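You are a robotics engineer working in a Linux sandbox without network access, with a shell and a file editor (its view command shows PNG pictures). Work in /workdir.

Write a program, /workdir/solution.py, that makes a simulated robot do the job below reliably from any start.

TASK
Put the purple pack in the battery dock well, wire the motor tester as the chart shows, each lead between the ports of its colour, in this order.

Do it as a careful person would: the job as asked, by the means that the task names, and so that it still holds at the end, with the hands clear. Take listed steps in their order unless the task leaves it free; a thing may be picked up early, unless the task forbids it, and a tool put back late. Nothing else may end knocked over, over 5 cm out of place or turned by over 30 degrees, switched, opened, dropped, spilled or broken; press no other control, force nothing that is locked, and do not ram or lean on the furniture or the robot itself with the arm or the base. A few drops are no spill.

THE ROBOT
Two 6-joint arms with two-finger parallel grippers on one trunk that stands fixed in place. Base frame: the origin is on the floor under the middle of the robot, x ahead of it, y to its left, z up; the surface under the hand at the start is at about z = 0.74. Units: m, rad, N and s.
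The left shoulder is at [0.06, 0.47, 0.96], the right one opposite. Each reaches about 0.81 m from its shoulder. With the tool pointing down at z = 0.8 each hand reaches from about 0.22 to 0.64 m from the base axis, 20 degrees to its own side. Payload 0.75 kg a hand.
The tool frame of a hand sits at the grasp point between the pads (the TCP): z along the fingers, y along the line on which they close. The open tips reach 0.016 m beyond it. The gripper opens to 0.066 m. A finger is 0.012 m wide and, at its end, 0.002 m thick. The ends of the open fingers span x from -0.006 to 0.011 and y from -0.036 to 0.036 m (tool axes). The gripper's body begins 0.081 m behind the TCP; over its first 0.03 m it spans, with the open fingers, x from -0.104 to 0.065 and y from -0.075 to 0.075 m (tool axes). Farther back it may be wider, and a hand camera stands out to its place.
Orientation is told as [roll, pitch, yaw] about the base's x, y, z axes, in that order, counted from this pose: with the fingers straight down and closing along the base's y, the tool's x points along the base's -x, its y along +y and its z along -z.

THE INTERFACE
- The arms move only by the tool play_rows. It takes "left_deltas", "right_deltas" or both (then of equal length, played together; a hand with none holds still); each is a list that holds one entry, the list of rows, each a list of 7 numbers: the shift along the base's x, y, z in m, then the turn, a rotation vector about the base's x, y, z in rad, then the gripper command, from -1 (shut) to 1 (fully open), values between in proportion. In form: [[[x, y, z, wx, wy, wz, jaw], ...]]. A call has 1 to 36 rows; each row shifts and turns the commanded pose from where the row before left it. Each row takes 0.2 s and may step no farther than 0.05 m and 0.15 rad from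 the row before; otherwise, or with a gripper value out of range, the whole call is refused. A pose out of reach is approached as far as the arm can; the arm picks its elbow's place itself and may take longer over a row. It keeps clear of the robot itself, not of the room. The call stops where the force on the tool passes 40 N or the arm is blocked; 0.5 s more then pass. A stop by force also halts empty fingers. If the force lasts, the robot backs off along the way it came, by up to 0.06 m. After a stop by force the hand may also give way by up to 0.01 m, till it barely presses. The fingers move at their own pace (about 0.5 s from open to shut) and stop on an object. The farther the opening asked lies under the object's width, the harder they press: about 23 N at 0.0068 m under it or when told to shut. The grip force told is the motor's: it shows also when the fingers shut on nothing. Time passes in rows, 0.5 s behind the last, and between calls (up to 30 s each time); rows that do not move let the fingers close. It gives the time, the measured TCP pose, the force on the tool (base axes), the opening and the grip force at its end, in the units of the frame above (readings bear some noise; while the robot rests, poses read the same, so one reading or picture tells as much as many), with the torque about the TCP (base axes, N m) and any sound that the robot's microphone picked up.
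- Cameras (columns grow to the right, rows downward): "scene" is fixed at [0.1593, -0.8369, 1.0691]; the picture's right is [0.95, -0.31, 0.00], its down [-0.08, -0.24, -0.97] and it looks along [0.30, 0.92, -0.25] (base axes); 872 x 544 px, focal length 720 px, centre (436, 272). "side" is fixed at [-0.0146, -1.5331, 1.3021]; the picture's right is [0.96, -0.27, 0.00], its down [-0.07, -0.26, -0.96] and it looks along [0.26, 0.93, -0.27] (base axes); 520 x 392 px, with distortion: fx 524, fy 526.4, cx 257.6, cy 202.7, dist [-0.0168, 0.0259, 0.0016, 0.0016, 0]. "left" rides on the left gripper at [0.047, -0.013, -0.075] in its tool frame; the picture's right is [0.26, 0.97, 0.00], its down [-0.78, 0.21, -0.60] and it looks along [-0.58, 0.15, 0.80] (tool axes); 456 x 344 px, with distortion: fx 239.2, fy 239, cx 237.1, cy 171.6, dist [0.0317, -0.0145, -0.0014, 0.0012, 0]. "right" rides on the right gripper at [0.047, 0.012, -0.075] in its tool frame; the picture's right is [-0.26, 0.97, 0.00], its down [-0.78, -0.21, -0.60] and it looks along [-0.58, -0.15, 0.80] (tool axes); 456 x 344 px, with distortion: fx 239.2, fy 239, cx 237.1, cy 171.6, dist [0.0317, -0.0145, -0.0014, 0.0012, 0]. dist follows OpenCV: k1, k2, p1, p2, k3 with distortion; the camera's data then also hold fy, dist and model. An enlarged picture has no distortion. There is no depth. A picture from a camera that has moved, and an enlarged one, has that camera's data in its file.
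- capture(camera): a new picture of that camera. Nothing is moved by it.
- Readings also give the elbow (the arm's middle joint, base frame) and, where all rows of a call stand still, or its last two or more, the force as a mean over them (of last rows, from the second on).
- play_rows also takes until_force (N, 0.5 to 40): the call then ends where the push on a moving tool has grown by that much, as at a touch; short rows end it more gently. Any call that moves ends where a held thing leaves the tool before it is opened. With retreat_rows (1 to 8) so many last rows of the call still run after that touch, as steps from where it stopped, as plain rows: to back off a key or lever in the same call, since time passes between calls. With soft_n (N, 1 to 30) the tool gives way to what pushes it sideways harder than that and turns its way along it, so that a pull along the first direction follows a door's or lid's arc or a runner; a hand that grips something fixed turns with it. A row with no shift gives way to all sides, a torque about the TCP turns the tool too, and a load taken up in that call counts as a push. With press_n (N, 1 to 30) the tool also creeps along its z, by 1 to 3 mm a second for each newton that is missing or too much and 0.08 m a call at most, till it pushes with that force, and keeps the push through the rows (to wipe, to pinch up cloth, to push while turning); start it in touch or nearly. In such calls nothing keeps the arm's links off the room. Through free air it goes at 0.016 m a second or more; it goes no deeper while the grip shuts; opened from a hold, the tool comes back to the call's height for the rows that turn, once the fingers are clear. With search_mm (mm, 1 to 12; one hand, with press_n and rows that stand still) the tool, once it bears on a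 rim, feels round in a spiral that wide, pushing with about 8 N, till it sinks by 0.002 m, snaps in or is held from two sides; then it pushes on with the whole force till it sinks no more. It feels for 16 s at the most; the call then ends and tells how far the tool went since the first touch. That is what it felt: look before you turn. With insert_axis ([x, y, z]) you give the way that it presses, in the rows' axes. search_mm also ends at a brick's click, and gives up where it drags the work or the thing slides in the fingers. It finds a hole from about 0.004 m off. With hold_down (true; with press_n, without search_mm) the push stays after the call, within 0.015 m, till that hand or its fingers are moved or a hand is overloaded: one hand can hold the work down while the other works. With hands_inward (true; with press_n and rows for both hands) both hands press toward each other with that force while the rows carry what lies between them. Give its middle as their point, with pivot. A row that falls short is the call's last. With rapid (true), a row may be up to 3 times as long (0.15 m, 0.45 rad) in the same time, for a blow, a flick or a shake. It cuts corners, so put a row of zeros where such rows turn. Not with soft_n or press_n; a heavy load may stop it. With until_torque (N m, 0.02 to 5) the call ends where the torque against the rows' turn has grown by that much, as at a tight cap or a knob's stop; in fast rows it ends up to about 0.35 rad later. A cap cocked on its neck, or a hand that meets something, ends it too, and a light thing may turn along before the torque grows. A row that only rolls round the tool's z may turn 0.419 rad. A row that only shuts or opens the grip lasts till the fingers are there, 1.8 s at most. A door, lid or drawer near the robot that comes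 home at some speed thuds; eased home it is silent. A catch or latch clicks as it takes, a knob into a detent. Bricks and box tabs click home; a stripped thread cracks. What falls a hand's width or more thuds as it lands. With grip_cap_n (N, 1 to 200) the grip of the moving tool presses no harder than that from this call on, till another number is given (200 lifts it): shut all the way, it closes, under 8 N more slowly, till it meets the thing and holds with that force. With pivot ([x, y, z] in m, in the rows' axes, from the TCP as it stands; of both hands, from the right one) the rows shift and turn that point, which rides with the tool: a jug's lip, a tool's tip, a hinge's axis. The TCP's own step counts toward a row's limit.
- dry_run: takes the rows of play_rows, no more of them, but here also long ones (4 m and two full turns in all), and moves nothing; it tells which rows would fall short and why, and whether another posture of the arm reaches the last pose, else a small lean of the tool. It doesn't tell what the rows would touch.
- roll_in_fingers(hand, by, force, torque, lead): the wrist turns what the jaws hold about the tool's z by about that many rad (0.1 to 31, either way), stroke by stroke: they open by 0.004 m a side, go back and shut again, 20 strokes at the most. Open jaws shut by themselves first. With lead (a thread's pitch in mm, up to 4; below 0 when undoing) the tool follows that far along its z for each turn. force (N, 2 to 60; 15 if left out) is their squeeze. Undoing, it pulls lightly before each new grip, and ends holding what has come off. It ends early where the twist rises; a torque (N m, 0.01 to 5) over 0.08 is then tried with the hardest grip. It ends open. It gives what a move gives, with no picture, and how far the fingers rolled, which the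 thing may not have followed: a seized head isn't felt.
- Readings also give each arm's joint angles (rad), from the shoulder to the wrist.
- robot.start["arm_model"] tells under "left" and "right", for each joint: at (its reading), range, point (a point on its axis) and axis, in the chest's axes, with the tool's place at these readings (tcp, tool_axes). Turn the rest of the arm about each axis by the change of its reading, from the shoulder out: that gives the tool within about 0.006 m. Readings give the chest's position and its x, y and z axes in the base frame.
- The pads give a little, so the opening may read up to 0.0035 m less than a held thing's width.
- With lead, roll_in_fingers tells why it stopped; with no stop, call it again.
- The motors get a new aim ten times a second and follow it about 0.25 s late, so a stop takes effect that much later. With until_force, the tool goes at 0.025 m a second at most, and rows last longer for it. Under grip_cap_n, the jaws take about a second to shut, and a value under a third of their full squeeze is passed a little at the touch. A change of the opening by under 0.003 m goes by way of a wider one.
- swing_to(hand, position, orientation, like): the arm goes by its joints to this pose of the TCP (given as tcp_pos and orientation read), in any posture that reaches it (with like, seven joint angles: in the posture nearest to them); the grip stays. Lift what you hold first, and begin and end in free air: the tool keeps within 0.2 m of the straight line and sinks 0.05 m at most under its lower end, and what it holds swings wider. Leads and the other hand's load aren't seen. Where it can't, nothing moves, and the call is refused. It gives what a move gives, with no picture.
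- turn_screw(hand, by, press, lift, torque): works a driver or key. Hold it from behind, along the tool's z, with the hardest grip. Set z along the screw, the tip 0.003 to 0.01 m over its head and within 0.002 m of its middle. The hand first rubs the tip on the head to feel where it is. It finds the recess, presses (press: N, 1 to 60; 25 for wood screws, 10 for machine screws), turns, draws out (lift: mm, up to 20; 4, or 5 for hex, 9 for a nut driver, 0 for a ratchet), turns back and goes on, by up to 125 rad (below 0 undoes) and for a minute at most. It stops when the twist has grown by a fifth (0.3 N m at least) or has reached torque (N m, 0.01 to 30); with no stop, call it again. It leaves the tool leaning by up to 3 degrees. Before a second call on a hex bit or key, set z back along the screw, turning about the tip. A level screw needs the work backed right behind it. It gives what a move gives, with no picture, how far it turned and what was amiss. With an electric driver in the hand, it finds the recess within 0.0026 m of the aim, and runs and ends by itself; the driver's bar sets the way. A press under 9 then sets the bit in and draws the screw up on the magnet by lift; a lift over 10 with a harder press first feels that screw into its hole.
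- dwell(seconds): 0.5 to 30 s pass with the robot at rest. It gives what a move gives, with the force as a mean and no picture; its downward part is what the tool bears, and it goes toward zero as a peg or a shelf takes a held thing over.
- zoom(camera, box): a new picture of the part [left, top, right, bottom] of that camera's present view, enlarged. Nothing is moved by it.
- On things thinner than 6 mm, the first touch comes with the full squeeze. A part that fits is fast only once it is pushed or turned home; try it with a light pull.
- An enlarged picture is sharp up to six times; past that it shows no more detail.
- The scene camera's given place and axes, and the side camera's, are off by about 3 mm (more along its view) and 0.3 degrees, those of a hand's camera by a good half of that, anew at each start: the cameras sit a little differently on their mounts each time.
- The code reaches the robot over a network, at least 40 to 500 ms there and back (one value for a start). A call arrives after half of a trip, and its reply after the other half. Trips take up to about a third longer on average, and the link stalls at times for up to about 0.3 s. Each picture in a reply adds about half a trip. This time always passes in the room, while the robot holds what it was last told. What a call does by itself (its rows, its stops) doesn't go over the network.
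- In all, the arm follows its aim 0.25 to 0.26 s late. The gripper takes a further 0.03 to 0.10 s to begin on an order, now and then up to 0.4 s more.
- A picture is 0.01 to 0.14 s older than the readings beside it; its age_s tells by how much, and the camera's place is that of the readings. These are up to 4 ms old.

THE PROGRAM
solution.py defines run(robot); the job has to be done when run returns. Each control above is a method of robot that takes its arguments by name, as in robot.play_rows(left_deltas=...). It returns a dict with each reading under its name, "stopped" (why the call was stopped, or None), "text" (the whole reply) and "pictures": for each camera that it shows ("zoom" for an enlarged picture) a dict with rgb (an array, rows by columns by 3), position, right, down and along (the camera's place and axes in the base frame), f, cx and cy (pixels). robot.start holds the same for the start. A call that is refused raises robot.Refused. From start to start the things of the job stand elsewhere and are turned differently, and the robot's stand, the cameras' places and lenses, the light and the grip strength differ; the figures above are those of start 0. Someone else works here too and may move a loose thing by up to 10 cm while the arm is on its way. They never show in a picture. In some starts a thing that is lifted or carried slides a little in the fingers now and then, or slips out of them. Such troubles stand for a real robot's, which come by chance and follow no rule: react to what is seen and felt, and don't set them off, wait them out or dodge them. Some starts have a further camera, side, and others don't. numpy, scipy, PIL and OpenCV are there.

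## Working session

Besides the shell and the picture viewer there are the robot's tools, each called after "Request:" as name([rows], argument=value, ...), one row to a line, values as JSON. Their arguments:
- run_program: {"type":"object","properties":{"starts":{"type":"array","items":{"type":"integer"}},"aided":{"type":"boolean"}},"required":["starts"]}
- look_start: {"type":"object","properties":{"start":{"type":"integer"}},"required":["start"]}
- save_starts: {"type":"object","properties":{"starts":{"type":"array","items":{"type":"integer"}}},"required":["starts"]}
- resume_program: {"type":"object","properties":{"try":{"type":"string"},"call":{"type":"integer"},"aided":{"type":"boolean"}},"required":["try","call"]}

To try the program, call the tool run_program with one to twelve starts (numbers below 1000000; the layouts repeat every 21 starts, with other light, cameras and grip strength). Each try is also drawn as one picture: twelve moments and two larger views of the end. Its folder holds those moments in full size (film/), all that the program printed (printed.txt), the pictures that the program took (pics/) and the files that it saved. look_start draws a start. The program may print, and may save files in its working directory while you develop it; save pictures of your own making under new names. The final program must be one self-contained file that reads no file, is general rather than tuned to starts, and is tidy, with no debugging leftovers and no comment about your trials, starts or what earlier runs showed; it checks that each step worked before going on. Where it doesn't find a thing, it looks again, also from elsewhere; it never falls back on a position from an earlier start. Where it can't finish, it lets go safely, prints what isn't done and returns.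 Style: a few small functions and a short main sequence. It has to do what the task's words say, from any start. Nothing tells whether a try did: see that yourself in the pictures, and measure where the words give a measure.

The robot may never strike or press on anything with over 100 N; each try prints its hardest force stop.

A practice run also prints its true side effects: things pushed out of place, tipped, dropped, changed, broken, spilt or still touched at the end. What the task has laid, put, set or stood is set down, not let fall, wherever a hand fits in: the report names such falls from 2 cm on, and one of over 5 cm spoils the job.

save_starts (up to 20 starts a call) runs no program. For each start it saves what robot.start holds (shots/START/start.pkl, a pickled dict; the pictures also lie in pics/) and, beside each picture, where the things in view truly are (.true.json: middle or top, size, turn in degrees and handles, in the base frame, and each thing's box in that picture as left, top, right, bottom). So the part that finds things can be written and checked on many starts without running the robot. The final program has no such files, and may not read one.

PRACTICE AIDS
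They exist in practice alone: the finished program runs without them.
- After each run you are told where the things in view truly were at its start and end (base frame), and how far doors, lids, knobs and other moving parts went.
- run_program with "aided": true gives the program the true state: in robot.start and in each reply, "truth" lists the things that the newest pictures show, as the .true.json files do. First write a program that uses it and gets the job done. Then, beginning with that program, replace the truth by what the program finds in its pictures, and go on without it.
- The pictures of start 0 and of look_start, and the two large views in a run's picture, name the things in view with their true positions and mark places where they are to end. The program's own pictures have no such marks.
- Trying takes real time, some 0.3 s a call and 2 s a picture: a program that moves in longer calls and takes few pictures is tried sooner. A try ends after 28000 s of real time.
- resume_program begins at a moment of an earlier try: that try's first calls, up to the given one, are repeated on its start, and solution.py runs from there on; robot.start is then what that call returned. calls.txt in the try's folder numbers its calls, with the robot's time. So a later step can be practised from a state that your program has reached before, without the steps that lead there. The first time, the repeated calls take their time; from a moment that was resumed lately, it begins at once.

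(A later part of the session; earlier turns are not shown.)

```bash
cd /workdir/src; wc -l *.py; cat a_geo.py b_bench.py
```

```text
   107 a_geo.py
   234 b_bench.py
   312 c_plug.py
   219 d_arm.py
   183 e_plan.py
   105 f_job.py
   108 g_pack.py
   305 h_leads.py
  1573 lib.py
    19 see.py
    19 t_find.py
    25 t_fric.py
    17 t_fric2.py
    13 t_held.py
     5 t_lag.py
     8 t_lag2.py
    12 t_pack.py
    23 t_plan.py
    11 t_quant.py
     5 t_quant2.py
    34 t_quant3.py
    29 t_shape.py
    13 t_tmp.py
    38 tools.py
    10 x1.py
     3 x2.py
    15 x3.py
     8 x4.py
   109 z_dev.py
  3562 total
"""Lays the battery pack in its dock and wires the motor tester.

Everything is worked out in the bench frame: its origin is the middle of the dock
on the table, and its axes are those of the robot's base. The hand cameras are
located against a model of the bench, which also calibrates the arms as they go.
"""
import copy
import itertools
from dataclasses import dataclass, field

import cv2
import numpy as np
from scipy.spatial.transform import Rotation

MM = 1e-3
TABLE = 0.74
X, Y, UP = np.eye(3)


class Setback(Exception):
    """A step did not work; the caller may look again and retry."""


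# ---------------------------------------------------------------- geometry

def mm(*values):
    return np.array(values, float) * MM


def ramp(x, low, high):
    return np.clip((x - low) / (high - low), 0, 1)


def unit(v):
    return v / (np.linalg.norm(v, axis=-1, keepdims=True) + 1e-12)


def rot(vector):
    return Rotation.from_rotvec(vector).as_matrix()


def rotvec(R):
    return Rotation.from_matrix(R).as_rotvec()


def rot_y(a):
    c, s = np.cos(a), np.sin(a)
    return np.array([[c, 0, s], [0, 1.0, 0], [-s, 0, c]])


def rot_z(a):
    c, s = np.cos(a), np.sin(a)
    return np.array([[c, -s, 0], [s, c, 0], [0, 0, 1.0]])


FINGERS_DOWN = np.diag([-1.0, 1, -1])


def tool(heading, lean, roll=0):
    """Tool axes, from degrees. The camera faces the heading; leaning points the fingers that way."""
    return Rotation.from_euler("xyz", [roll, -lean, heading], degrees=True).as_matrix() @ FINGERS_DOWN


def frame(axis, across):
    """Axes with z along `axis` and y as near to `across` as can be."""
    x = unit(np.cross(across, axis))
    return np.stack([x, np.cross(axis, x), axis], -1)


UPPER_ARM, FOREARM, HAND, KINK = 0.30594, 0.3, 0.1997, 0.1974


def shoulder(side):
    return np.array([0.06, -0.47 * side, 0.96])


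def forward(q, side):
    """Tool pose in the base frame; side is -1 for the left arm and 1 for the right."""
    waist = rot_z(side * q[0])
    fore = waist @ rot_y(q[1] + q[2])
    R = fore @ rot_z(side * q[3]) @ rot_y(q[4]) @ rot_z(side * q[5])
    upper = (waist @ rot_y(q[1] + KINK))[:, 2]
    return shoulder(side) + UPPER_ARM * upper + FOREARM * fore[:, 2] + HAND * R[:, 2], R


def inverse(p, R, side):
    """Joint angles for the pose; what lies too far away is approached from the shoulder."""
    wrist = p - HAND * R[:, 2] - shoulder(side)
    d = np.clip(np.linalg.norm(wrist), 0.1, 0.6)
    azimuth, polar = np.arctan2(wrist[1], wrist[0]), np.arccos(unit(wrist)[2])
    upper = polar - np.arccos((UPPER_ARM**2 + d * d - FOREARM**2) / (2 * UPPER_ARM * d))
    fore = polar + np.arccos((FOREARM**2 + d * d - UPPER_ARM**2) / (2 * FOREARM * d))
    W = (rot_z(azimuth) @ rot_y(fore)).T @ R
    return np.array([side * azimuth, upper - KINK, fore - upper + KINK, side * np.arctan2(W[1, 2], W[0, 2]),
                     np.arccos(np.clip(W[2, 2], -1, 1)), side * np.arctan2(W[2, 1], -W[2, 0])])


def difference(a, b):
    """The shift and turn that lead from pose b to pose a."""
    return np.r_[a[0] - b[0], rotvec(a[1] @ b[1].T)]


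def jacobian(pose_of, x):
    here = pose_of(x)
    return np.array([difference(pose_of(x + step), here) for step in np.eye(len(x)) * 1e-6]).T / 1e-6


# ---------------------------------------------------------------- the bench

PAINT = dict(mat=(100, 135, 105), table=(195, 160, 118), tester=(78, 93, 102), motor=(103, 91, 83),
             dock=(224, 195, 162), ring=(165, 152, 140), purple=(150, 58, 165), white=(250, 240, 220),
             orange=(243, 118, 35), yellow=(237, 195, 39), blue=(46, 92, 170), red=(205, 40, 30),
             black=(32, 26, 22), shade=(70, 30, 80))
TOP = 34 * MM
PORT_ROW = dict(white=48, orange=16, yellow=-16, blue=-48)
SUPPLY_ROW = dict(red=18, black=-18)
MAT = mm(-261.9, 92.8, -177.6, 521.9)
WORKTOP = mm(-294, 140, -250, 700)
SOLIDS = mm((-63, 63, 78, 229, 0, 33.5), (-63, 63, 268, 322, 0, 33.5), (-25, 25, 322, 405, 0, 48),
            (-75, 75, 66, 241, 0, 3.5), (-75, 75, 256, 419, 0, 3.5), (-66, 66, -41, 41, 0, 3.5),
            (-54, 54, -29, 29, 0, 16))


def edge(a, b, left, right, count, ridge=False):
    """Model rows along a level edge (mm): place, direction, colour step from right to left, ridge flag."""
    a, b = mm(*a), mm(*b)
    step = np.log(np.add(PAINT[left], 25.0) / np.add(PAINT[right], 25.0))
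    return [[*(a + (b - a) * t), *unit(b - a), *step, ridge] for t in (np.arange(count) + 0.5) / count]


def rectangle(x, y, z, dx, dy, inner, outer, counts, cut=1.5):
    corners = np.array([(x - dx, y - dy, z), (x + dx, y - dy, z), (x + dx, y + dy, z), (x - dx, y + dy, z)])
    rows = []
    for k, (a, b) in enumerate(zip(corners, np.roll(corners, -1, 0))):
        rows += edge(a + cut * unit(b - a), b - cut * unit(b - a), inner, outer, counts[k % 2])
    return rows


def hole(x, y, z, radius):
    rows = []
    for a in np.arange(8) * np.pi / 4:
        rim, tangent = (x, y, z) + radius * rot_z(a)[:, 0], 0.1 * rot_z(a)[:, 1]
        rows += edge(rim - tangent, rim + tangent, "black", "ring", 1)
    return rows


def bench_model():
    """The mat with its grid, the coloured labels with their ports, the display and the dock."""
    rows = rectangle(-84.55, 172.15, 0, 177.35, 349.75, "mat", "table", (24, 48))
    for x in np.arange(-227.27, 80, 50):
        rows += edge((x, -155, 0), (x, 500, 0), "white", "mat", 80, ridge=True)
    for y in np.arange(-147.95, 510, 50):
        rows += edge((-240, y, 0), (70, y, 0), "white", "mat", 40, ridge=True)
    for colour, x in PORT_ROW.items():
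        for box, label, port in (("tester", 187.1, 212), ("motor", 307.2, 282)):
            rows += rectangle(x, label, 34, 7.6, 13.1, colour, box, (4, 6))
            slot = rectangle(x, port, 34, 2.55, 6.4, "black", "ring", (1, 3), 0.5)
            rows += slot if colour == "white" else hole(x, port, 34, 2.05)
    for colour, x in SUPPLY_ROW.items():
        rows += rectangle(x, 118.05, 34, 6.5, 14.05, colour, "tester", (4, 6)) + hole(x, 92, 34, 3.05)
    rows += rectangle(-46, 126.1, 34, 9.9, 38, "black", "tester", (4, 14))
    rows += rectangle(0, 0, 3.4, 66, 40, "dock", "mat", (20, 12), 3)
    return np.array(rows)


BENCH = bench_model()


def hidden(points, eye, solids):
    """Which points lie behind one of the boxes, seen from the eye."""
    sight = eye - points
    sight[np.abs(sight) < 1e-9] = 1e-9
    blocked = np.zeros(len(points), bool)
    for box in solids:
        t = np.stack([(box[0::2] - points) / sight, (box[1::2] - points) / sight])
        enter, leave = t.min(0).max(1), t.max(0).min(1)
        blocked |= (leave > np.maximum(enter, 1e-4)) & (enter < 1)
    return blocked


# ---------------------------------------------------------------- locating a camera

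class View:
    """A picture with its camera's pose p, R (columns: right, down, along)."""

    def __init__(self, picture):
        self.rgb, self.f = picture["rgb"], picture["f"]
        self.centre = np.array([picture["cx"], picture["cy"]]) - 0.5
        self.p = np.array(picture["position"], float)
        self.R = Rotation.from_matrix(np.array([picture[k] for k in ("right", "down", "along")]).T).as_matrix()
        self.smooth = cv2.GaussianBlur(self.rgb.astype(np.float32), (0, 0), 0.8)
        self.log = np.log(self.smooth + 25)
        self.free = np.ones(self.rgb.shape[:2], np.float32)

    def within(self, p, R):
        """The same view, told in the frame that has the pose p, R."""
        other = copy.copy(self)
        other.p, other.R = R.T @ (self.p - p), R.T @ self.R
        return other

    def pixel(self, points):
        q = (points - self.p) @ self.R
        return self.centre + self.f * q[..., :2] / np.maximum(q[..., 2:], 1e-4)

    def ray(self, pixels):
        return np.insert((pixels - self.centre) / self.f, 2, 1, -1) @ self.R.T

    def shows(self, points):
        return sample(self.free, self.pixel(points), cv2.BORDER_CONSTANT) > 0.99

    def gradient(self, points, normals):
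        """How many pixels each point moves along its normal in the picture, per metre of shift."""
        depth = (points - self.p) @ self.R[:, 2:]
        off_centre = (normals * (self.pixel(points) - self.centre)).sum(1)
        return np.c_[normals * self.f, -off_centre] / depth @ self.R.T


def sample(image, pixels, border=cv2.BORDER_REPLICATE):
    flat = np.clip(pixels.reshape(-1, 2), -9, 9999).astype(np.float32)
    grid = np.resize(flat, (len(flat) // 512 + 1, 512, 2))
    values = cv2.remap(image, grid, None, cv2.INTER_LINEAR, borderMode=border)
    return values.reshape(-1, *image.shape[2:])[:len(flat)].reshape(*pixels.shape[:-1], *image.shape[2:])


def across(image, pixels, normals, reach):
    """A function that gives the colour profiles along the normals, shifted by up to four pixels."""
    line = pixels[:, None] + normals[:, None] * np.arange(-reach - 4, reach + 5)[:, None]
    tangent = normals[:, None, ::-1] * [-1, 1]
    profile = sum(sample(image, line + side * tangent) for side in (-1.5, 0, 1.5)) / 3
    return lambda shift: profile[:, 4 + shift:profile.shape[1] - 4 + shift]


def edge_responses(view, model, solids, reach):
    """For each visible model point: the match along its normal, its raw strength and the pose Jacobian."""
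    model = model[view.shows(model[:, :3])]
    model = model[~hidden(model[:, :3], view.p, solids)]
    points, direction, step, is_ridge = model[:, :3], model[:, 3:6], model[:, None, 6:9], model[:, 9:] > 0
    pixels = view.pixel(points)
    normals = unit(view.pixel(points + direction * 1e-4) - pixels)[:, ::-1] * [-1, 1]
    scale = (normals * (view.pixel(points + np.cross(UP, direction) * 1e-4) - pixels)).sum(1) * 10
    normals *= np.sign(scale)[:, None]
    at = across(view.log, pixels, normals, reach)
    along = ((at(1) - at(-1)) * unit(step)).sum(2)
    alike = np.clip((unit(at(2) - at(-2)) * unit(step)).sum(2), 0, 1)
    edges = np.tanh(2.5 * along / np.linalg.norm(step, axis=2)) * alike**4
    width = np.clip(np.round(np.abs(scale) / 2 - 0.2), 0, 2).astype(int)[:, None, None]
    a, b = np.choose(width, [at(2), at(3), at(4)]), np.choose(width, [at(-2), at(-3), at(-4)])
    crest = (at(0) - (a + b) / 2)[..., 0]
    on_mat = np.minimum(a[..., 1] - a[..., 0], b[..., 1] - b[..., 0]) > 0
    ridges = np.tanh(12 * (crest - 0.35 * np.abs(a - b)[..., 0])) * on_mat
    g = view.gradient(points, normals)
    match = np.clip(np.where(is_ridge, ridges, edges), 0, 1)
    return match, np.where(is_ridge, crest, along), -np.c_[g, np.cross(points - view.p, g)], is_ridge


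def nearest_peaks(match, raw):
    """The offset in pixels of the best nearby peak of each profile, and its weight."""
    reach = match.shape[1] // 2
    offsets, rows = np.arange(-reach, reach + 1), np.arange(len(match))
    peaks = match * (raw >= np.roll(raw, 1, 1)) * (raw >= np.roll(raw, -1, 1)) * (np.abs(offsets) < reach)
    j = np.clip((peaks / (1 + (offsets / reach)**2)).argmax(1), 1, 2 * reach - 1)
    a, b, c = raw[rows, j - 1], raw[rows, j], raw[rows, j + 1]
    return offsets[j] + np.clip(0.5 * (a - c) / np.minimum(a - 2 * b + c, -1e-6), -0.5, 0.5), peaks[rows, j]


def robust_step(J, offsets, weights, error, information, reach):
    """The pose step that fits the edge offsets, outliers aside: step, final weights and information."""
    step = np.zeros(J.shape[1])
    for scale in (reach / 2, reach / 4, 0.6):
        w = weights / (1 + ((offsets - J @ step) / scale)**2)**2
        H = (J.T * w) @ J + information
        step = np.linalg.solve(H, J.T @ (w * offsets) - information @ error)
    return step, w, H


def polish_camera(view, model, solids, prior, information):
    for reach in (6, 4, 3, 3):
        match, raw, J, _ = edge_responses(view, model, solids, reach)
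        error = difference((view.p, view.R), prior)
        step, w, H = robust_step(J, *nearest_peaks(match, raw), error, information, reach)
        view.p, view.R = view.p + step[:3], rot(step[3:]) @ view.R
    return w.sum() - error @ information @ error / 2, view.p, view.R, np.linalg.inv(H)


def locate(view, model, solids, covariance, tries=4):
    """Searches the camera pose at which the model's edges fit: score, p, R and covariance."""
    view, rng = copy.copy(view), np.random.default_rng(0)
    prior, spread = (view.p, view.R), np.linalg.cholesky(covariance)
    J = edge_responses(view, model, solids, 1)[2]
    if len(J) < 20:
        return 0, *prior, covariance
    reach = int(np.clip(3 * np.median(np.linalg.norm(J @ spread, axis=1)), 6, 90))
    match, _, J, is_ridge = edge_responses(view, model, solids, reach)
    some = rng.permutation(len(J))[:500]
    match, J = (match * (2 - is_ridge))[some].astype(np.float32), J[some] @ spread

    def score(guesses, blur):
        soft = cv2.GaussianBlur(match, (2 * int(3 * blur) + 1, 1), blur)
        soft = np.pad(soft - soft.mean(1)[:, None], ((0, 0), (1, 1)))
        j = np.clip(np.rint(guesses @ J.T).astype(int) + reach + 1, 0, 2 * reach + 2)
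        return soft[np.arange(len(J)), j].sum(-1) * blur - (guesses**2).sum(-1) / 2

    guesses, blur = rng.normal(size=(4000, 6)) * 1.2, max(reach / 14, 1)
    guesses = guesses[np.argsort(-score(guesses, blur))[:24]]
    for k in range(6):
        guesses, scores = climb(guesses, lambda g: score(g, max(blur * 0.8**(k + 1), 1)), 0.35 * 0.7**k, rng)
    fits, tried = [], []
    for guess in guesses[np.argsort(-scores)]:
        if len(tried) < tries and all(np.abs(J @ (guess - other)).mean() > 3 for other in tried):
            tried.append(guess)
            view.p, view.R = prior[0] + (spread @ guess)[:3], rot((spread @ guess)[3:]) @ prior[1]
            fits.append(polish_camera(view, model, solids, prior, np.linalg.inv(covariance)))
    return max(fits, key=lambda fit: fit[0])


def climb(guesses, score, step, rng, count=60):
    """Moves each guess to the best of its random neighbours."""
    near = guesses[:, None] + rng.normal(size=(len(guesses), count, guesses.shape[1])) * step
    near[:, 0] = guesses
    scores = score(near)
    return near[np.arange(len(near)), scores.argmax(1)], scores.max(1)


def greenness(rgb):
    r, g, b = np.log(rgb.astype(np.float32) + 10).transpose(2, 0, 1)
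    return np.clip((g - np.maximum(r, b - 0.05) - 0.02) / 0.08, 0, 1)


def find_bench(picture):
    """The bench frame's origin in the base frame, from a picture that shows the mat, and the fit's score."""
    view, cell = View(picture), 4 * MM
    floor = np.stack(np.meshgrid(np.arange(0, 0.9, cell), np.arange(-0.7, 0.9, cell), TABLE, indexing="ij"), -1)[:, :, 0]
    green = (sample(greenness(view.rgb), view.pixel(floor)) - 0.15) * view.shows(floor)
    size = np.round((MAT[1::2] - MAT[0::2]) / cell).astype(int)
    cover = cv2.boxFilter(green, -1, (size[1], size[0]), normalize=False, borderType=cv2.BORDER_CONSTANT)
    origin = floor.reshape(-1, 3)[cover.argmax()] - np.r_[(MAT[1::2] + MAT[0::2]) / 2, 0]
    spread = np.diag([0.015, 0.02, 0.004, 0.006, 0.006, 0.006])
    score, eye, _, _ = locate(view.within(origin, np.eye(3)), BENCH, SOLIDS, spread**2, 6)
    return view.p - eye, score
```

```bash
cd /workdir/src; cat d_arm.py e_plan.py
```

```text
# ---------------------------------------------------------------- the arms

LOWEST = np.array([-3.0, -1.7, 0.42, -2.9, 0.17, -3.0])
HIGHEST = np.array([3.0, 1.2, 3.0, 2.9, 2.1, 3.0])
STIFFNESS = np.array([43, 265, 227, 10.4, 37.1, 10.4])
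PAD = mm(3.5, 0, 10.4)
FULL_OPENING = 66 * MM
# A finger's cross sections, from its tip up: z, least x, greatest x and thickness.
FINGER = mm((16.5, -1.5, 8.5, 2), (-20, -22.5, 16, 19), (-38, -29, 26, 30), (-70, -27, 22, 40))


def sag(q):
    """By how much the joints hang below their command."""
    hand, fore = (rot_y(q[1] + q[2]) @ rot_z(q[3]) @ rot_y(q[4]))[0, 2], np.sin(q[1] + q[2])
    return mm(0, -16 * np.sin(q[1] + KINK) - 11.5 * fore - hand, -9 * fore - 2 * hand, 0, 2 * np.cos(q[3]) * hand, 0)


def slack(load):
    """By how much friction makes the joints trail their command."""
    return mm(4.5, 6.4, 8, 3, 3.5, 5) + [0, 0.3, 0, 0, 0, 0] * np.abs(load)


def finger_sections(gap, side):
    return np.array([[(x, side * (gap / 2 + y), z) for x, y in ((x0, 0), (x1, 0), (x1, thick), (x0, thick))]
                     for z, x0, x1, thick in FINGER])


def mask_fingers(view, gap):
    for side in (-1, 1):
        sections = finger_sections(gap - 1.2 * MM, side)
        for pair in zip(sections, sections[1:]):
            hull = cv2.convexHull(np.int32(view.pixel(np.concatenate(pair))))
            cv2.fillConvexPoly(view.free, hull, 0)
            cv2.polylines(view.free, [hull], True, 0, 4)


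class Arm:
    """One arm, moved in the bench frame.

    `errors` is estimated from the pictures: the six joints' offsets, the camera's shift
    and turn on its mount, and the base's place in the bench frame.
    """

    def __init__(self, robot, name, origin):
        self.robot, self.name, self.side = robot, name, -1 if name == "left" else 1
        self.errors = np.r_[np.zeros(12), -origin]
        self.covariance = np.diag(np.repeat([0.01, 0.04, 0.0025, 0.003, 0.007], 3)**2)
        self.opening, self.held, self.parked = FULL_OPENING, None, False
        self.trail, self.sounds, self.fixes = np.zeros((2, 6)), [], 0
        self.lens = robot.start["pictures"][name]
        self.read(robot.start)
        self.last_seen = self.q
        self.take_command()

    def take_command(self):
        """Sets the commanded pose outright, as the rows only ever tell changes of it."""
        self.load = sag(self.q)
        self.command, self.ways = self.q + self.load, np.zeros(6)
        p, R = self.aim = self.nominal(self.command)
        angles = Rotation.from_matrix(R @ FINGERS_DOWN).as_euler("xyz")
        self.read(self.robot.swing_to(hand=self.name, position=p.tolist(), orientation=angles.tolist(),
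                                      like=np.insert(self.command, 2, 0).tolist()))

    def read(self, reply):
        """Takes the readings over; the tool's pose refines the rounded joint angles."""
        self.reply, self.gap = reply, reply[self.name + "_finger_gap"]
        self.sounds += [word for word in ("snap", "pop") if word in str(reply.get("heard"))]
        q = np.delete(reply[self.name + "_joint angles"], 2)
        R = Rotation.from_euler("xyz", reply[self.name + "_orientation"]).as_matrix() @ FINGERS_DOWN
        weight = np.repeat([10, 2.5], 3)
        J = jacobian(self.nominal, q) * weight[:, None]
        miss = difference((np.array(reply[self.name + "_tcp_pos"]), R), self.nominal(q)) * weight
        self.q = q + np.linalg.solve(J.T @ J + np.eye(6), J.T @ miss)

    def nominal(self, q):
        return forward(q, self.side)

    def pose(self, at=PAD, q=None, errors=None):
        """Where the point `at` of the tool truly is, and the tool's axes."""
        errors = self.errors if errors is None else errors
        p, R = self.nominal((self.q if q is None else q) + errors[:6])
        return p + errors[12:] + R @ at, R

    def solve(self, p, R, at=PAD):
        q = inverse(p - R @ at - self.errors[12:], R, self.side)
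        return np.clip(q - self.errors[:6], LOWEST, HIGHEST)

    def look(self, close=False, calibrate=True):
        """A picture from the hand's camera, placed in the bench frame; `close` enlarges the fingertips."""
        size = np.array(self.lens["rgb"].shape[1::-1] * 2, float)
        box = size * ([0.25, 0.08, 0.75, 0.58] if close else [0, 0, 1, 1])
        view = View(self.robot.zoom(camera=self.name, box=box.tolist())["pictures"]["zoom"])
        told = view.within(*self.nominal(self.q))

        def camera(errors):
            p, R = self.pose(told.p + errors[6:9], errors=errors)
            return p, R @ rot(errors[9:12]) @ told.R

        view.p, view.R = camera(self.errors)
        mask_fingers(view.within(*self.pose(np.zeros(3))), self.gap)
        view.located = calibrate and self.calibrate(view, jacobian(camera, self.errors))
        view.p, view.R = camera(self.errors)
        view.hand, view.tool = self.name, self.pose(np.zeros(3))
        return view

    def calibrate(self, view, H):
        """One Kalman step on the errors, from where the bench appears in the view."""
        self.covariance[:6, :6] += np.eye(6) * 0.0012**2 * np.clip(np.abs(self.q - self.last_seen).max(), 0.1, 1)
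        self.last_seen = self.q
        noise = np.diag(np.repeat([0.0003, 0.001], 3)**2)
        S = H @ self.covariance @ H.T + noise
        score, p, R, covariance = locate(view, BENCH, SOLIDS, 2 * S)
        if score < (25 if self.fixes < 3 else 10):
            return False
        self.fixes += 1
        gain = self.covariance @ H.T @ np.linalg.inv(S)
        left = np.linalg.inv(np.linalg.inv(covariance + noise) + np.linalg.inv(S))
        self.errors = self.errors + gain @ difference((p, R), (view.p, view.R))
        self.covariance = self.covariance - gain @ (S - left) @ gain.T
        return True

    def send(self, commands, rest=0, **options):
        """Plays the joint commands as rows; False if the robot stopped short."""
        rows, jaw = [], float(2 * self.opening / FULL_OPENING - 1)
        for self.command in commands:
            step = difference(self.nominal(self.command), self.aim)
            count = int(max(np.linalg.norm(step[:3]) / 0.049, np.linalg.norm(step[3:]) / 0.149)) + 1
            step = np.round(step / count, 4)
            rows += [[*step.tolist(), jaw]] * count
            self.aim = self.aim[0] + count * step[:3], rot(count * step[3:]) @ self.aim[1]
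        rows += [[0, 0, 0, 0, 0, 0, jaw]] * rest
        for first in range(0, len(rows), 36):
            self.read(self.robot.play_rows(**{self.name + "_deltas": [rows[first:first + 36]]}, **options))
            if self.reply["stopped"]:
                self.command, self.aim = self.q, self.nominal(self.q)
                return False
        return True

    def grip(self, opening, **options):
        self.opening = opening
        self.send([], 1, **options)

    def path(self, start, p, R, at, speed):
        """Joint angles that take the point `at` along a straight line, while the wrist turns joint by joint."""
        goal = self.solve(p, R, at)
        a, b = self.pose(at, start)[0], self.pose(at, goal)[0]
        n = int(max(np.linalg.norm(b - a) / 0.04, np.abs(goal - start).max() / 0.13) / speed) + 1
        path = []
        for t in np.r_[0.35, 1:n, n - 0.35, n] / n if n > 1 else [1]:
            between = start + (goal - start) * t
            q = self.solve(a + (b - a) * t, self.pose(at, between)[1], at)
            path.append(q if np.abs(q - between).max() < 0.7 else between)
        return path

    def follow(self, path, at=PAD, push=None):
        """Leads the joints by their sag and friction, and by what a downward push (N) takes.

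        In free air, with no push given, it learns how far each joint trails either way.
        """
        lag, commands = self.command - path[0] - self.load, []
        for a, b in zip(path, path[1:]):
            self.load, way = sag(b), np.sign(np.round(b - a, 5))
            if push:
                self.load = self.load - push * jacobian(lambda q: self.pose(at, q), b)[2] / STIFFNESS
            edges = self.trail + np.outer([-1, 1], slack(self.load))
            middle, band = edges.mean(0), (edges[1] - edges[0]) / 2
            lag = middle + np.where(way != 0, way * band, np.clip(lag - middle, -0.7 * band, 0.7 * band))
            self.ways = np.where(way != 0, way, self.ways)
            commands.append(b + self.load + lag)
        arrived = self.send(commands)
        if arrived and push is None:
            short, far = (path[-1] - self.q) * [1, 1, 1, 0, 0, 0], np.abs(path[-1] - path[0]).max() > 0.1
            gain = np.where(way == [[-1], [1]], 0.6, 0.4 * far * (way != 0))
            self.trail = np.clip(self.trail + gain * short, -0.4 * slack(self.load) - 0.004, 0.4 * slack(self.load) + 0.004)
        return arrived

    def move(self, *poses, at=PAD, speed=1.0):
        """Takes the point `at` of the tool through the poses."""
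        path, self.parked = [self.q], False
        for p, R in poses:
            path += self.path(path[-1], p, R, at, speed)
        if not self.follow(path, at):
            raise Setback("the hand met something")

    def nudge(self, p, R, at=PAD, push=None):
        """A small step toward the pose. The big joints turn back only where that is worth their uncertain play."""
        weight, plans = np.array([1, 1, 0.6, 0.03, 0.03, 0.03]), []
        J = jacobian(lambda q: self.pose(at, q), self.q) * weight[:, None]
        miss = difference((p, R), self.pose(at)) * weight
        for moving in itertools.product((0, 1), (0, 1), (0, 1), [1], [1], [1]):
            step = np.linalg.solve((J * moving).T @ (J * moving) + np.eye(6) * 0.005**2, (J * moving).T @ miss)
            step *= np.abs(step) > 4e-4
            doubt = slack(self.load) * np.where(step * self.ways > 0, 0.04, 0.2) * (step != 0)
            plans.append((np.sum((J @ step - miss)**2) + np.sum((J * doubt)**2), step))
        self.follow([self.q, self.q + min(plans, key=lambda plan: plan[0])[1]], at, push)

    def settle(self, p, R, at=PAD, tolerance=MM, tries=4, push=None):
        for _ in range(tries):
            if np.linalg.norm((self.pose(at)[0] - p) * [1, 1, 0.6]) > tolerance:
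                self.nudge(p, R, at, push)

    def shift(self, p, at):
        """Takes the point `at` to p and leaves the commanded orientation alone; exact while no joint turns back."""
        self.send([inverse(self.aim[0] + p - self.pose(at)[0], self.aim[1], self.side)])

    def descend(self, p, R, at):
        """Comes down to the pose on a slope, along which each joint keeps turning one way."""
        outward = unit((p - self.errors[12:] - shoulder(self.side)) * [1, 1, 0])
        slope = [(p + (outward + self.side * np.cross(UP, outward)) * aside + UP * height, R)
                 for aside, height in mm((4.5, 11), (2.6, 6), (1.3, 3.5), (0.4, 1.5), (0, 0))]
        self.move(*slope[:2], at=at, speed=0.5)
        for point, _ in slope[2:]:
            self.shift(point, at)

    def back_off(self, distance):
        p, R = self.pose()
        self.move((p - R[:, 2] * distance, R), speed=0.5)


# ---------------------------------------------------------------- planning

@dataclass
class Port:
    name: str
    colour: str
    p: np.ndarray
    filled: bool = False

    @property
    def seat(self):
        """The pose of a plug that is right home."""
        return Plug(self.colour, self.p + UP * FRONT, frame(-UP, Y))


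@dataclass(order=True)
class Option:
    """A pose of an arm's pads; lower costs are better."""
    cost: float
    arm: Arm = field(compare=False, default=None)
    p: np.ndarray = field(compare=False, default=None)
    R: np.ndarray = field(compare=False, default=None)


def block(x, y, z, pitch=16):
    return np.array(list(itertools.product(*(np.linspace(a, b, (b - a) // pitch + 2) for a, b in (x, y, z))))) * MM


def hand_points(gap, side):
    """Points on the fingers, the gripper's body and its two cameras, from the pads."""
    parts = [block((-36, 33), (-75, 75), (-96, -81), 24), block((-30, 30), (-30, 30), (-200, -130), 40),
             block((41, 65), (-12, 12), (-91, -67)) + [0, 13 * MM * side, 0],
             mm(*[(x, y, z) for x, z in ((-103, -95), (-113, -117), (-75, -100), (-50, -105)) for y in (-22, 0, 22)])]
    for sections in (finger_sections(gap, -1), finger_sections(gap, 1)):
        parts += [a + (b - a) * t for a, b in zip(sections, sections[1:]) for t in (0, 0.25, 0.5, 0.75)]
    return np.concatenate(parts) - PAD


def strain(q):
    """How near joint angles come to a stretched arm, a straight wrist or a limit."""
    easy, hard = np.array([0.8, 0.5, -1.8, -2.2, -2.5]), np.array([0.5, 0.2, -2.08, -2.85, -2.95])
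    shares = (easy - [q[2], q[4], -q[4], -abs(q[3]), -abs(q[5])]) / (easy - hard)
    return np.inf if shares.max() > 1 else 2 * (np.maximum(shares, 0)**2).sum()


def crowding(bench, options, gap):
    """How near the hand comes to the table, the chart or an obstacle, for each of the options."""
    local = hand_points(gap, options[0].arm.side)
    points = np.array([option.p + local @ option.R.T for option in options], np.float32)
    room = np.minimum(points[..., 2], 0.85 * (bench.depth - points[..., 0]) + 0.5 * points[..., 2])
    for box in np.float32(bench.obstacles):
        outside = np.maximum(box[0::2] - points, points - box[1::2])
        room = np.minimum(room, np.linalg.norm(np.maximum(outside, 0), axis=2) + np.minimum(outside.max(2), 0))
    lever = np.linalg.norm(local, axis=1)
    least = (room / lever)[:, lever > 25 * MM].min(1)
    return np.where((least < 0.04) | (room.min(1) < -0.5 * MM), np.inf, 2 * ramp(least, 0.2, 0.04)**2)


def best(bench, options, gap):
    """The option of one arm that costs least, with strain and crowding counted in."""
    options = [Option(o.cost + strain(o.arm.solve(o.p, o.R)), o.arm, o.p, o.R) for o in options if o.R[2, 2] < -0.4]
    options = sorted(o for o in options if o.cost < np.inf)[:150]
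    if options:
        for option, extra in zip(options, crowding(bench, options, gap)):
            option.cost += extra
    return min(options, default=Option(np.inf))


def needed(option, what):
    if option.cost == np.inf:
        raise Setback("no pose " + what)
    return option


def plan_view(bench, arm, target, distance, heading, lean):
    """A pose from which the camera sees the target beyond the fingertips."""
    options, ahead = [], np.array([-0.1 * distance, 0, distance])
    for spin, more, roll in itertools.product((0, -25, 25, -50, 50, -90, 90), (0, -15, 15, -30, 30), (0, -15, 15, -30, 30)):
        R = tool(heading + spin, lean + more, roll)
        options.append(Option(abs(spin) / 50 + abs(more) / 30 + abs(roll) / 30, arm, target - R @ ahead, R))
    return best(bench, options, FULL_OPENING)


def opening_for(plug):
    return 2 * plug.size[1] + 10 * MM


def plan_grasp(bench, arm, plug, loyalty=0):
    """The fingers close across the body, at a slant that spares the pivoting if there is room for that."""
    options, tips = [], np.concatenate([finger_sections(opening_for(plug), side)[0] for side in (-1, 1)]) - PAD
    rolls = [(side + roll, abs(roll) / 20 + side % 180 / 25) for side in range(0, 360, 90) for roll in (-24, -12, 0, 12, 24)]
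    for roll, penalty in rolls if plug.keyed else [(roll, 0) for roll in range(0, 360, 10)]:
        for slant in (40, 46, 52, 70, 80, 90, 100, 110, 120, 130):
            R = plug.R @ rot_z(np.radians(roll)) @ rot_y(-np.radians(slant))
            points = plug.p + tips @ R.T
            lift = max(0, (ground(points, bench.solids) - points[:, 2]).max() + 0.4 * MM)
            cost = abs(slant - 46) / 40 if slant < 60 else 1.2 + ramp(slant, 90, 130)
            cost += loyalty and loyalty * np.linalg.norm(rotvec(R @ arm.pose()[1].T))
            if lift < 4.6 * MM:
                options.append(Option(cost + penalty + 2 * R[2, 1]**2 + (lift / 0.005)**2, arm, plug.p + UP * lift, R))
    return best(bench, options, opening_for(plug))


def upright(held, heading):
    """The tool's axes that stand the held plug on its pin."""
    return tool(heading, 0) @ held.R.T


def plan_insertion(bench, arm, port, held=None):
    held, options = held or Plug(port.colour, PAD, rot_y(np.radians(48))), []
    for heading in [0] if held.keyed else range(-80, 90, 10):
        R = upright(held, heading)
        options.append(Option((heading / 60)**2, arm, port.seat.p + R @ (PAD - held.p), R))
    return best(bench, options, 20 * MM)


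def plan_release(bench, arm, held, spots, azimuth):
    """A pose that lays the held plug on one of the spots (cost, place), pointing about that way."""
    options = []
    rolls = (0, -40, 40, 140, 220) if held.keyed else (0,)
    for (cost, spot), spin, dip, roll in itertools.product(spots, range(-150, 181, 30), (0, 15, 30, 45, 60), rolls):
        axis = direction(azimuth + np.radians(spin), np.radians(dip))
        R = frame(axis, np.cross(axis, UP)) @ rot_z(np.radians(roll)) @ held.R.T
        p = spot + UP * max(12 * MM, 3 * MM - held.size[2] * axis[2]) + R @ (PAD - held.p)
        options.append(Option(cost + abs(spin) / 90 + (dip / 35)**2 + 3 * (roll != 0), arm, p, R))
    return best(bench, options, opening_for(held))


EDGE_BEFORE, EDGE_AFTER = mm(-11.5, 0, 30), mm(-9.3, 0, 1.5)


def plan_pivot(bench, arm, anchor):
    """The pose in which the edge of a box has pushed the held plug's tail up against the fingers."""
    edges = [(mm(-63, y, 34), 0) for y in (100, 120, 140, 160, 180, 200, 295)]
    edges += [(bench.pack[0] + mm(-47.5, 0, 25), 0), (bench.pack[0] + mm(-15, -23, 25), 90)]
    options = []
    for (point, heading), lean, roll in itertools.product(edges, (-5, 5, 12, 20), (-20, -10, 0, 10, 20)):
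        R = tool(heading, lean, roll)
        pull = 0 if anchor is None else (max(np.linalg.norm(point - anchor) - 0.11, 0) / 0.035)**2
        cost = ((lean - 5) / 15)**2 + (roll / 12)**2 + pull + (point[2] < TOP)
        options.append(Option(cost, arm, point - R @ (EDGE_AFTER + mm(0, 0, 5) - PAD), R))
    return best(bench, options, 12 * MM)


DOCKED = mm(0, 0, 4), np.eye(3)
PACK_LIFT = 24 * MM


def pack_grips():
    """Costs and poses of the pads in the pack's frame; the fingertips stay above the dock's walls."""
    for heading, lean, along in itertools.product((0, 180), range(-32, 45, 8), (-12, 0, 12)):
        R = tool(heading, lean)
        depth = ((finger_sections(0, 1)[0] - PAD) @ R[2]).min()
        yield (lean / 45)**2 + abs(along) / 20, mm(along, 0, 14.5) - UP * depth, R


def plan_carry(bench, arm, start, goal):
    """The cheapest way to carry the pack level from one pose to the other: cost, grip and the pack's poses."""
    plans = [(np.inf, None, None)]
    yaw = np.arctan2(start[1][1, 0], start[1][0, 0])
    turn = rotvec(goal[1] @ rot_z(-yaw))[2]
    for angle in (turn, turn - 2 * np.pi * np.sign(turn)):
        steps = np.linspace(0, 1, int(abs(angle) / 0.4) + 3)
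        way = [(np.r_[start[0][:2] + (goal[0] - start[0])[:2] * t, PACK_LIFT], rot_z(yaw + angle * t)) for t in steps]
        for cost, pad, axes in pack_grips():
            options = [Option(0, arm, p + R @ pad, R @ axes) for p, R in (start, *way, goal)]
            joints = np.array([arm.solve(option.p, option.R) for option in options])
            cost += max(map(strain, joints)) + abs(angle) / 6
            if cost < min(plan[0] for plan in plans) and np.abs(np.diff(joints, axis=0)).max() < 1.2:
                plans.append((cost + crowding(bench, options, FULL_OPENING).max(), (pad, axes), way))
    return min(plans, key=lambda plan: plan[0])


def plan_pack(bench, arm, pose):
    """Grip, way and goal of the pack's next move: into the dock, or to where it can be gripped better."""
    plans = [(*plan_carry(bench, arm, pose, DOCKED), DOCKED)]
    for yaw in np.radians([0, 40, -40, 80, -80]) if plans[0][0] > 2.5 else []:
        halt = mm(20, -110, 0), rot_z(yaw)
        cost, grip, way = plan_carry(bench, arm, pose, halt)
        plans.append((cost + plan_carry(bench, arm, halt, DOCKED)[0] + 0.5, grip, way, halt))
    return min(plans, key=lambda plan: plan[0])
```

```bash
cd /workdir/src; cat f_job.py g_pack.py
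```

```text
# ---------------------------------------------------------------- the job's state

# Keep-out zones: whatever stands beyond the mat's left end.
BEYOND = mm((-130, 0, 525, 900, 0, 45))


class Bench:
    """The arms, and what is known of the things on the bench."""

    def __init__(self, arms):
        self.arms, self.pack, self.depth = arms, None, 0.1
        self.overview, self.hint, self.misses, self.rng = [], None, [], np.random.default_rng(0)
        self.leads = {colour: [Port("motor", colour, mm(x, 282, 34)), Port("tester", colour, mm(x, 212, 34))]
                      for colour, x in PORT_ROW.items()}

    def note_docked(self, p, R):
        self.pack, self.depth = (p, R), 0.1
        for colour, x in SUPPLY_ROW.items():
            on_pack = p + R @ mm(35 * np.sign(x), 0, 25)
            self.leads[colour] = [Port("tester", colour, mm(x, 92, 34)), Port("pack", colour, np.r_[on_pack[:2], 29 * MM])]

    @property
    def solids(self):
        return np.vstack([SOLIDS, mm(-48, 48, -23.5, 23.5, 0, 28.5)]) if self.pack else SOLIDS

    @property
    def obstacles(self):
        """The solids, the plugs that are in, and the loops of the finished leads."""
        boxes = [*self.solids, BEYOND[0]]
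        for ports in self.leads.values():
            points = np.array([port.p for port in ports if port.filled])
            if len(points):
                low, high = points.min(0) - mm(7, 7, 0), points.max(0) + mm(7, 7, 40 * len(points))
                boxes.append(np.c_[low, high].ravel())
        return np.array(boxes)

    def lookalikes(self, colour):
        """The corners of the fixed things that might be taken for a plug of this colour."""
        boxes = [mm(-27, 27, 312, 407, 0, 52), mm(-58, 58, -32, 32, 0, 29)]
        if colour in PORT_ROW:
            boxes += [mm(PORT_ROW[colour] - 10, PORT_ROW[colour] + 10, y - 16, y + 16, 34, 34) for y in (187, 307)]
        else:
            boxes += [mm(SUPPLY_ROW[colour] - 9, SUPPLY_ROW[colour] + 9, 102, 134, 34, 34)]
        boxes += dict(black=[mm(-58, -34, 86, 166, 34, 34)], white=[mm(-68, 68, -42, 42, 0, 16)]).get(colour, [])
        return [corners(box) for box in boxes]

    def anchor(self, colour):
        """Where the cable leaves the lead's plug that is in, if one is."""
        return next((port.seat.p - UP * TAIL for port in self.leads[colour] if port.filled), None)

    def loose_plugs(self, views, colour, centre, reach):
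        """The plugs that the views show near the centre, but for those that are in."""
        region = np.repeat(centre[:2], 2) + reach * np.array([-1, 1, -1, 1])
        seats = [port.seat.p for port in self.leads[colour] if port.filled]
        plugs = find_plugs(views, colour, self.solids, self.lookalikes(colour), region)
        return [plug for plug in plugs if all(np.linalg.norm(plug.p - seat - UP * 0.01) > 0.03 for seat in seats)]


def travel(bench, arm, p, R, at=PAD, least=0.06):
    """Parks the other arm, then goes to the pose, crossing over no lower than is safe."""
    for other in bench.arms:
        if other is not arm:
            park(bench, other)
    cross(bench, arm, p, R, at, least)


def cross(bench, arm, p, R, at, least):
    here, axes = arm.pose(at)
    for height in np.arange(least, 0.25, 0.025):
        rise, fall = ((np.r_[point[:2], max(point[2], height)], turn) for point, turn in ((here, axes), (p, R)))
        way = arm.path(arm.solve(*rise, at), *fall, at, 0.5)
        if crowding(bench, [Option(0, arm, *arm.pose(PAD, q)) for q in way], max(arm.opening, arm.gap)).max() < 1.5:
            break
    stops = [pose for pose, end in ((rise, here), (fall, p)) if pose[0][2] > end[2] + 5 * MM]
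    arm.move(*stops, (p, R), at=at)


def park(bench, arm):
    if not arm.parked:
        cross(bench, arm, np.array([0.27, -0.36 * arm.side, 1.02]) + arm.errors[12:], tool(0, 0), PAD, 0.15)
        arm.parked = True


def look_at(bench, arm, target, distance, heading, lean):
    pose = needed(plan_view(bench, arm, target, distance, heading, lean), "to look from")
    arm.opening = FULL_OPENING
    travel(bench, arm, pose.p, pose.R)
    return arm.look()


# Where each hand looks to cover its half of the bench: x, y, distance, heading and lean.
SURVEY = dict(left=[(-60, 250, 220, -10, 0), (-30, 250, 120, 5, 42), (-170, 110, 190, -40, 0), (-170, 260, 200, -90, -10),
                    (-170, 440, 210, -90, -10), (-160, 380, 190, 60, -20)],
              right=[(-60, 40, 220, 10, 0), (-30, 50, 120, 0, 42), (-170, 50, 200, 80, -10), (-170, -130, 210, 90, -10),
                     (20, -120, 200, 20, 0)])


def survey(bench, arm, vary):
    """Takes the overview of one half afresh; the pictures also calibrate the arm."""
    spots = SURVEY[arm.name] + vary * bench.rng.uniform(-1, 1, 5) * [40, 40, 20, 35, 8]
    views = [look_at(bench, arm, mm(x, y, 0), distance * MM, heading, lean) for x, y, distance, heading, lean in spots]
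    bench.overview = [view for view in bench.overview if view.hand != arm.name] + views
    return views


# ---------------------------------------------------------------- docking the pack

def sight_pack(bench, arm, views):
    """The pack's pose, from a new view aimed at the place where these views show it."""
    score, pose = max(map(find_pack, views), key=lambda found: found[0])
    for heading in (20, 80, -30) if score else ():
        bench.depth = max(0.1, pose[0][0] + 0.055)
        score, seen = find_pack(look_at(bench, arm, pose[0] + UP * 0.025, 0.13, heading, 5))
        if score > 40 and np.linalg.norm(seen[0] - pose[0]) < 0.03:
            return seen
        pose = seen or pose
    raise Setback("the pack is not in sight")


def track_pack(arm, pose):
    score, pose = fit_pack(arm.look(), pose, np.r_[mm(2, 2, 2), 0.03, 0.05, 0.03])
    if score < 22:
        raise Setback("the pack is not where it was")
    return pose


def is_docked(pose):
    miss = difference(pose, DOCKED)
    return bool(np.all(np.abs(miss) < np.r_[mm(4, 4, 3), 0.07, 0.05, 0.07]))


def check_pack_grip(arm):
    if not 42 * MM < arm.gap < 49 * MM:
        raise Setback("the pack is not between the fingers")


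def grasp_pack(bench, arm, pose, pad, axes):
    arm.opening = FULL_OPENING
    for height in (0.065, 0.025):
        travel(bench, arm, pose[0] + pose[1] @ pad + UP * height, pose[1] @ axes, least=height)
        pose = track_pack(arm, pose)
    p, R = pose[0] + pose[1] @ pad, pose[1] @ axes
    arm.move((p + UP * 5 * MM, R), speed=0.4)
    arm.nudge(p, R)
    arm.settle(p, R, tolerance=1.2 * MM)
    arm.grip(0, grip_cap_n=200)
    check_pack_grip(arm)


def lower_pack(arm, goal, pad, axes):
    """Measures the pack in the fingers and lowers it till it stands on the goal; off a rim it lifts and tries anew."""
    at, turn = PAD - axes.T @ pad, axes.T
    for shift in mm((0, 0, 0), (0, 0, 0), (1.5, 0, 0), (-1.5, 0, 0), (0, 1.5, 0), (0, -1.5, 0)):
        check_pack_grip(arm)
        pose = track_pack(arm, (arm.pose(at)[0], arm.pose()[1] @ turn))
        p, R = arm.pose(np.zeros(3))
        at, turn = R.T @ (pose[0] - p), R.T @ pose[1]
        p, R = goal[0] + shift, goal[1] @ turn.T
        arm.descend(p + UP * 13.5 * MM, R, at)
        arm.shift(p + UP * 9 * MM, at)
        for height, push in ((5, 0.5), (1, 0.5), (-1, 1), (-2, 2)):
            arm.nudge(p + UP * max(height * MM, arm.pose(at)[0][2] - p[2] - 5 * MM), R, at, push)
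        if arm.pose(at)[0][2] < p[2] + 2.5 * MM:
            return
        arm.move((p + UP * 19 * MM, R), at=at, speed=0.3)
    raise Setback("the pack does not go down")


def release_pack(arm):
    arm.nudge(*arm.pose(), push=0)
    arm.grip(FULL_OPENING)
    p, R = arm.pose()
    arm.move((p + UP * 0.05, R), speed=0.5)


def move_pack(bench, arm, pose):
    cost, grip, way, goal = plan_pack(bench, arm, pose)
    if cost == np.inf:
        raise Setback("no way to carry the pack")
    grasp_pack(bench, arm, pose, *grip)
    arm.move(*[(p + R @ grip[0], R @ grip[1]) for p, R in way], speed=0.7)
    lower_pack(arm, goal, *grip)
    release_pack(arm)
    return arm.look()


def put_pack_down(arm):
    """After a setback: lowers the pack, if it is still held, till something bears it."""
    if arm.opening == 0:
        for _ in range(12 * (arm.gap > 0.03)):
            p, R = arm.pose()
            arm.nudge(p - UP * 3 * MM, R, push=1)
            if arm.pose()[0][2] > p[2] - 0.7 * MM:
                break
        release_pack(arm)


def dock_pack(bench):
    arm, views = bench.arms[1], []
    for attempt in range(8):
        try:
            pose = sight_pack(bench, arm, views or survey(bench, arm, vary=attempt > 0))
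            if is_docked(pose):
                bench.note_docked(*pose)
                return True
            views = [move_pack(bench, arm, pose)]
        except Setback as setback:
            print("pack:", setback)
            put_pack_down(arm)
            views = []
    return False
```

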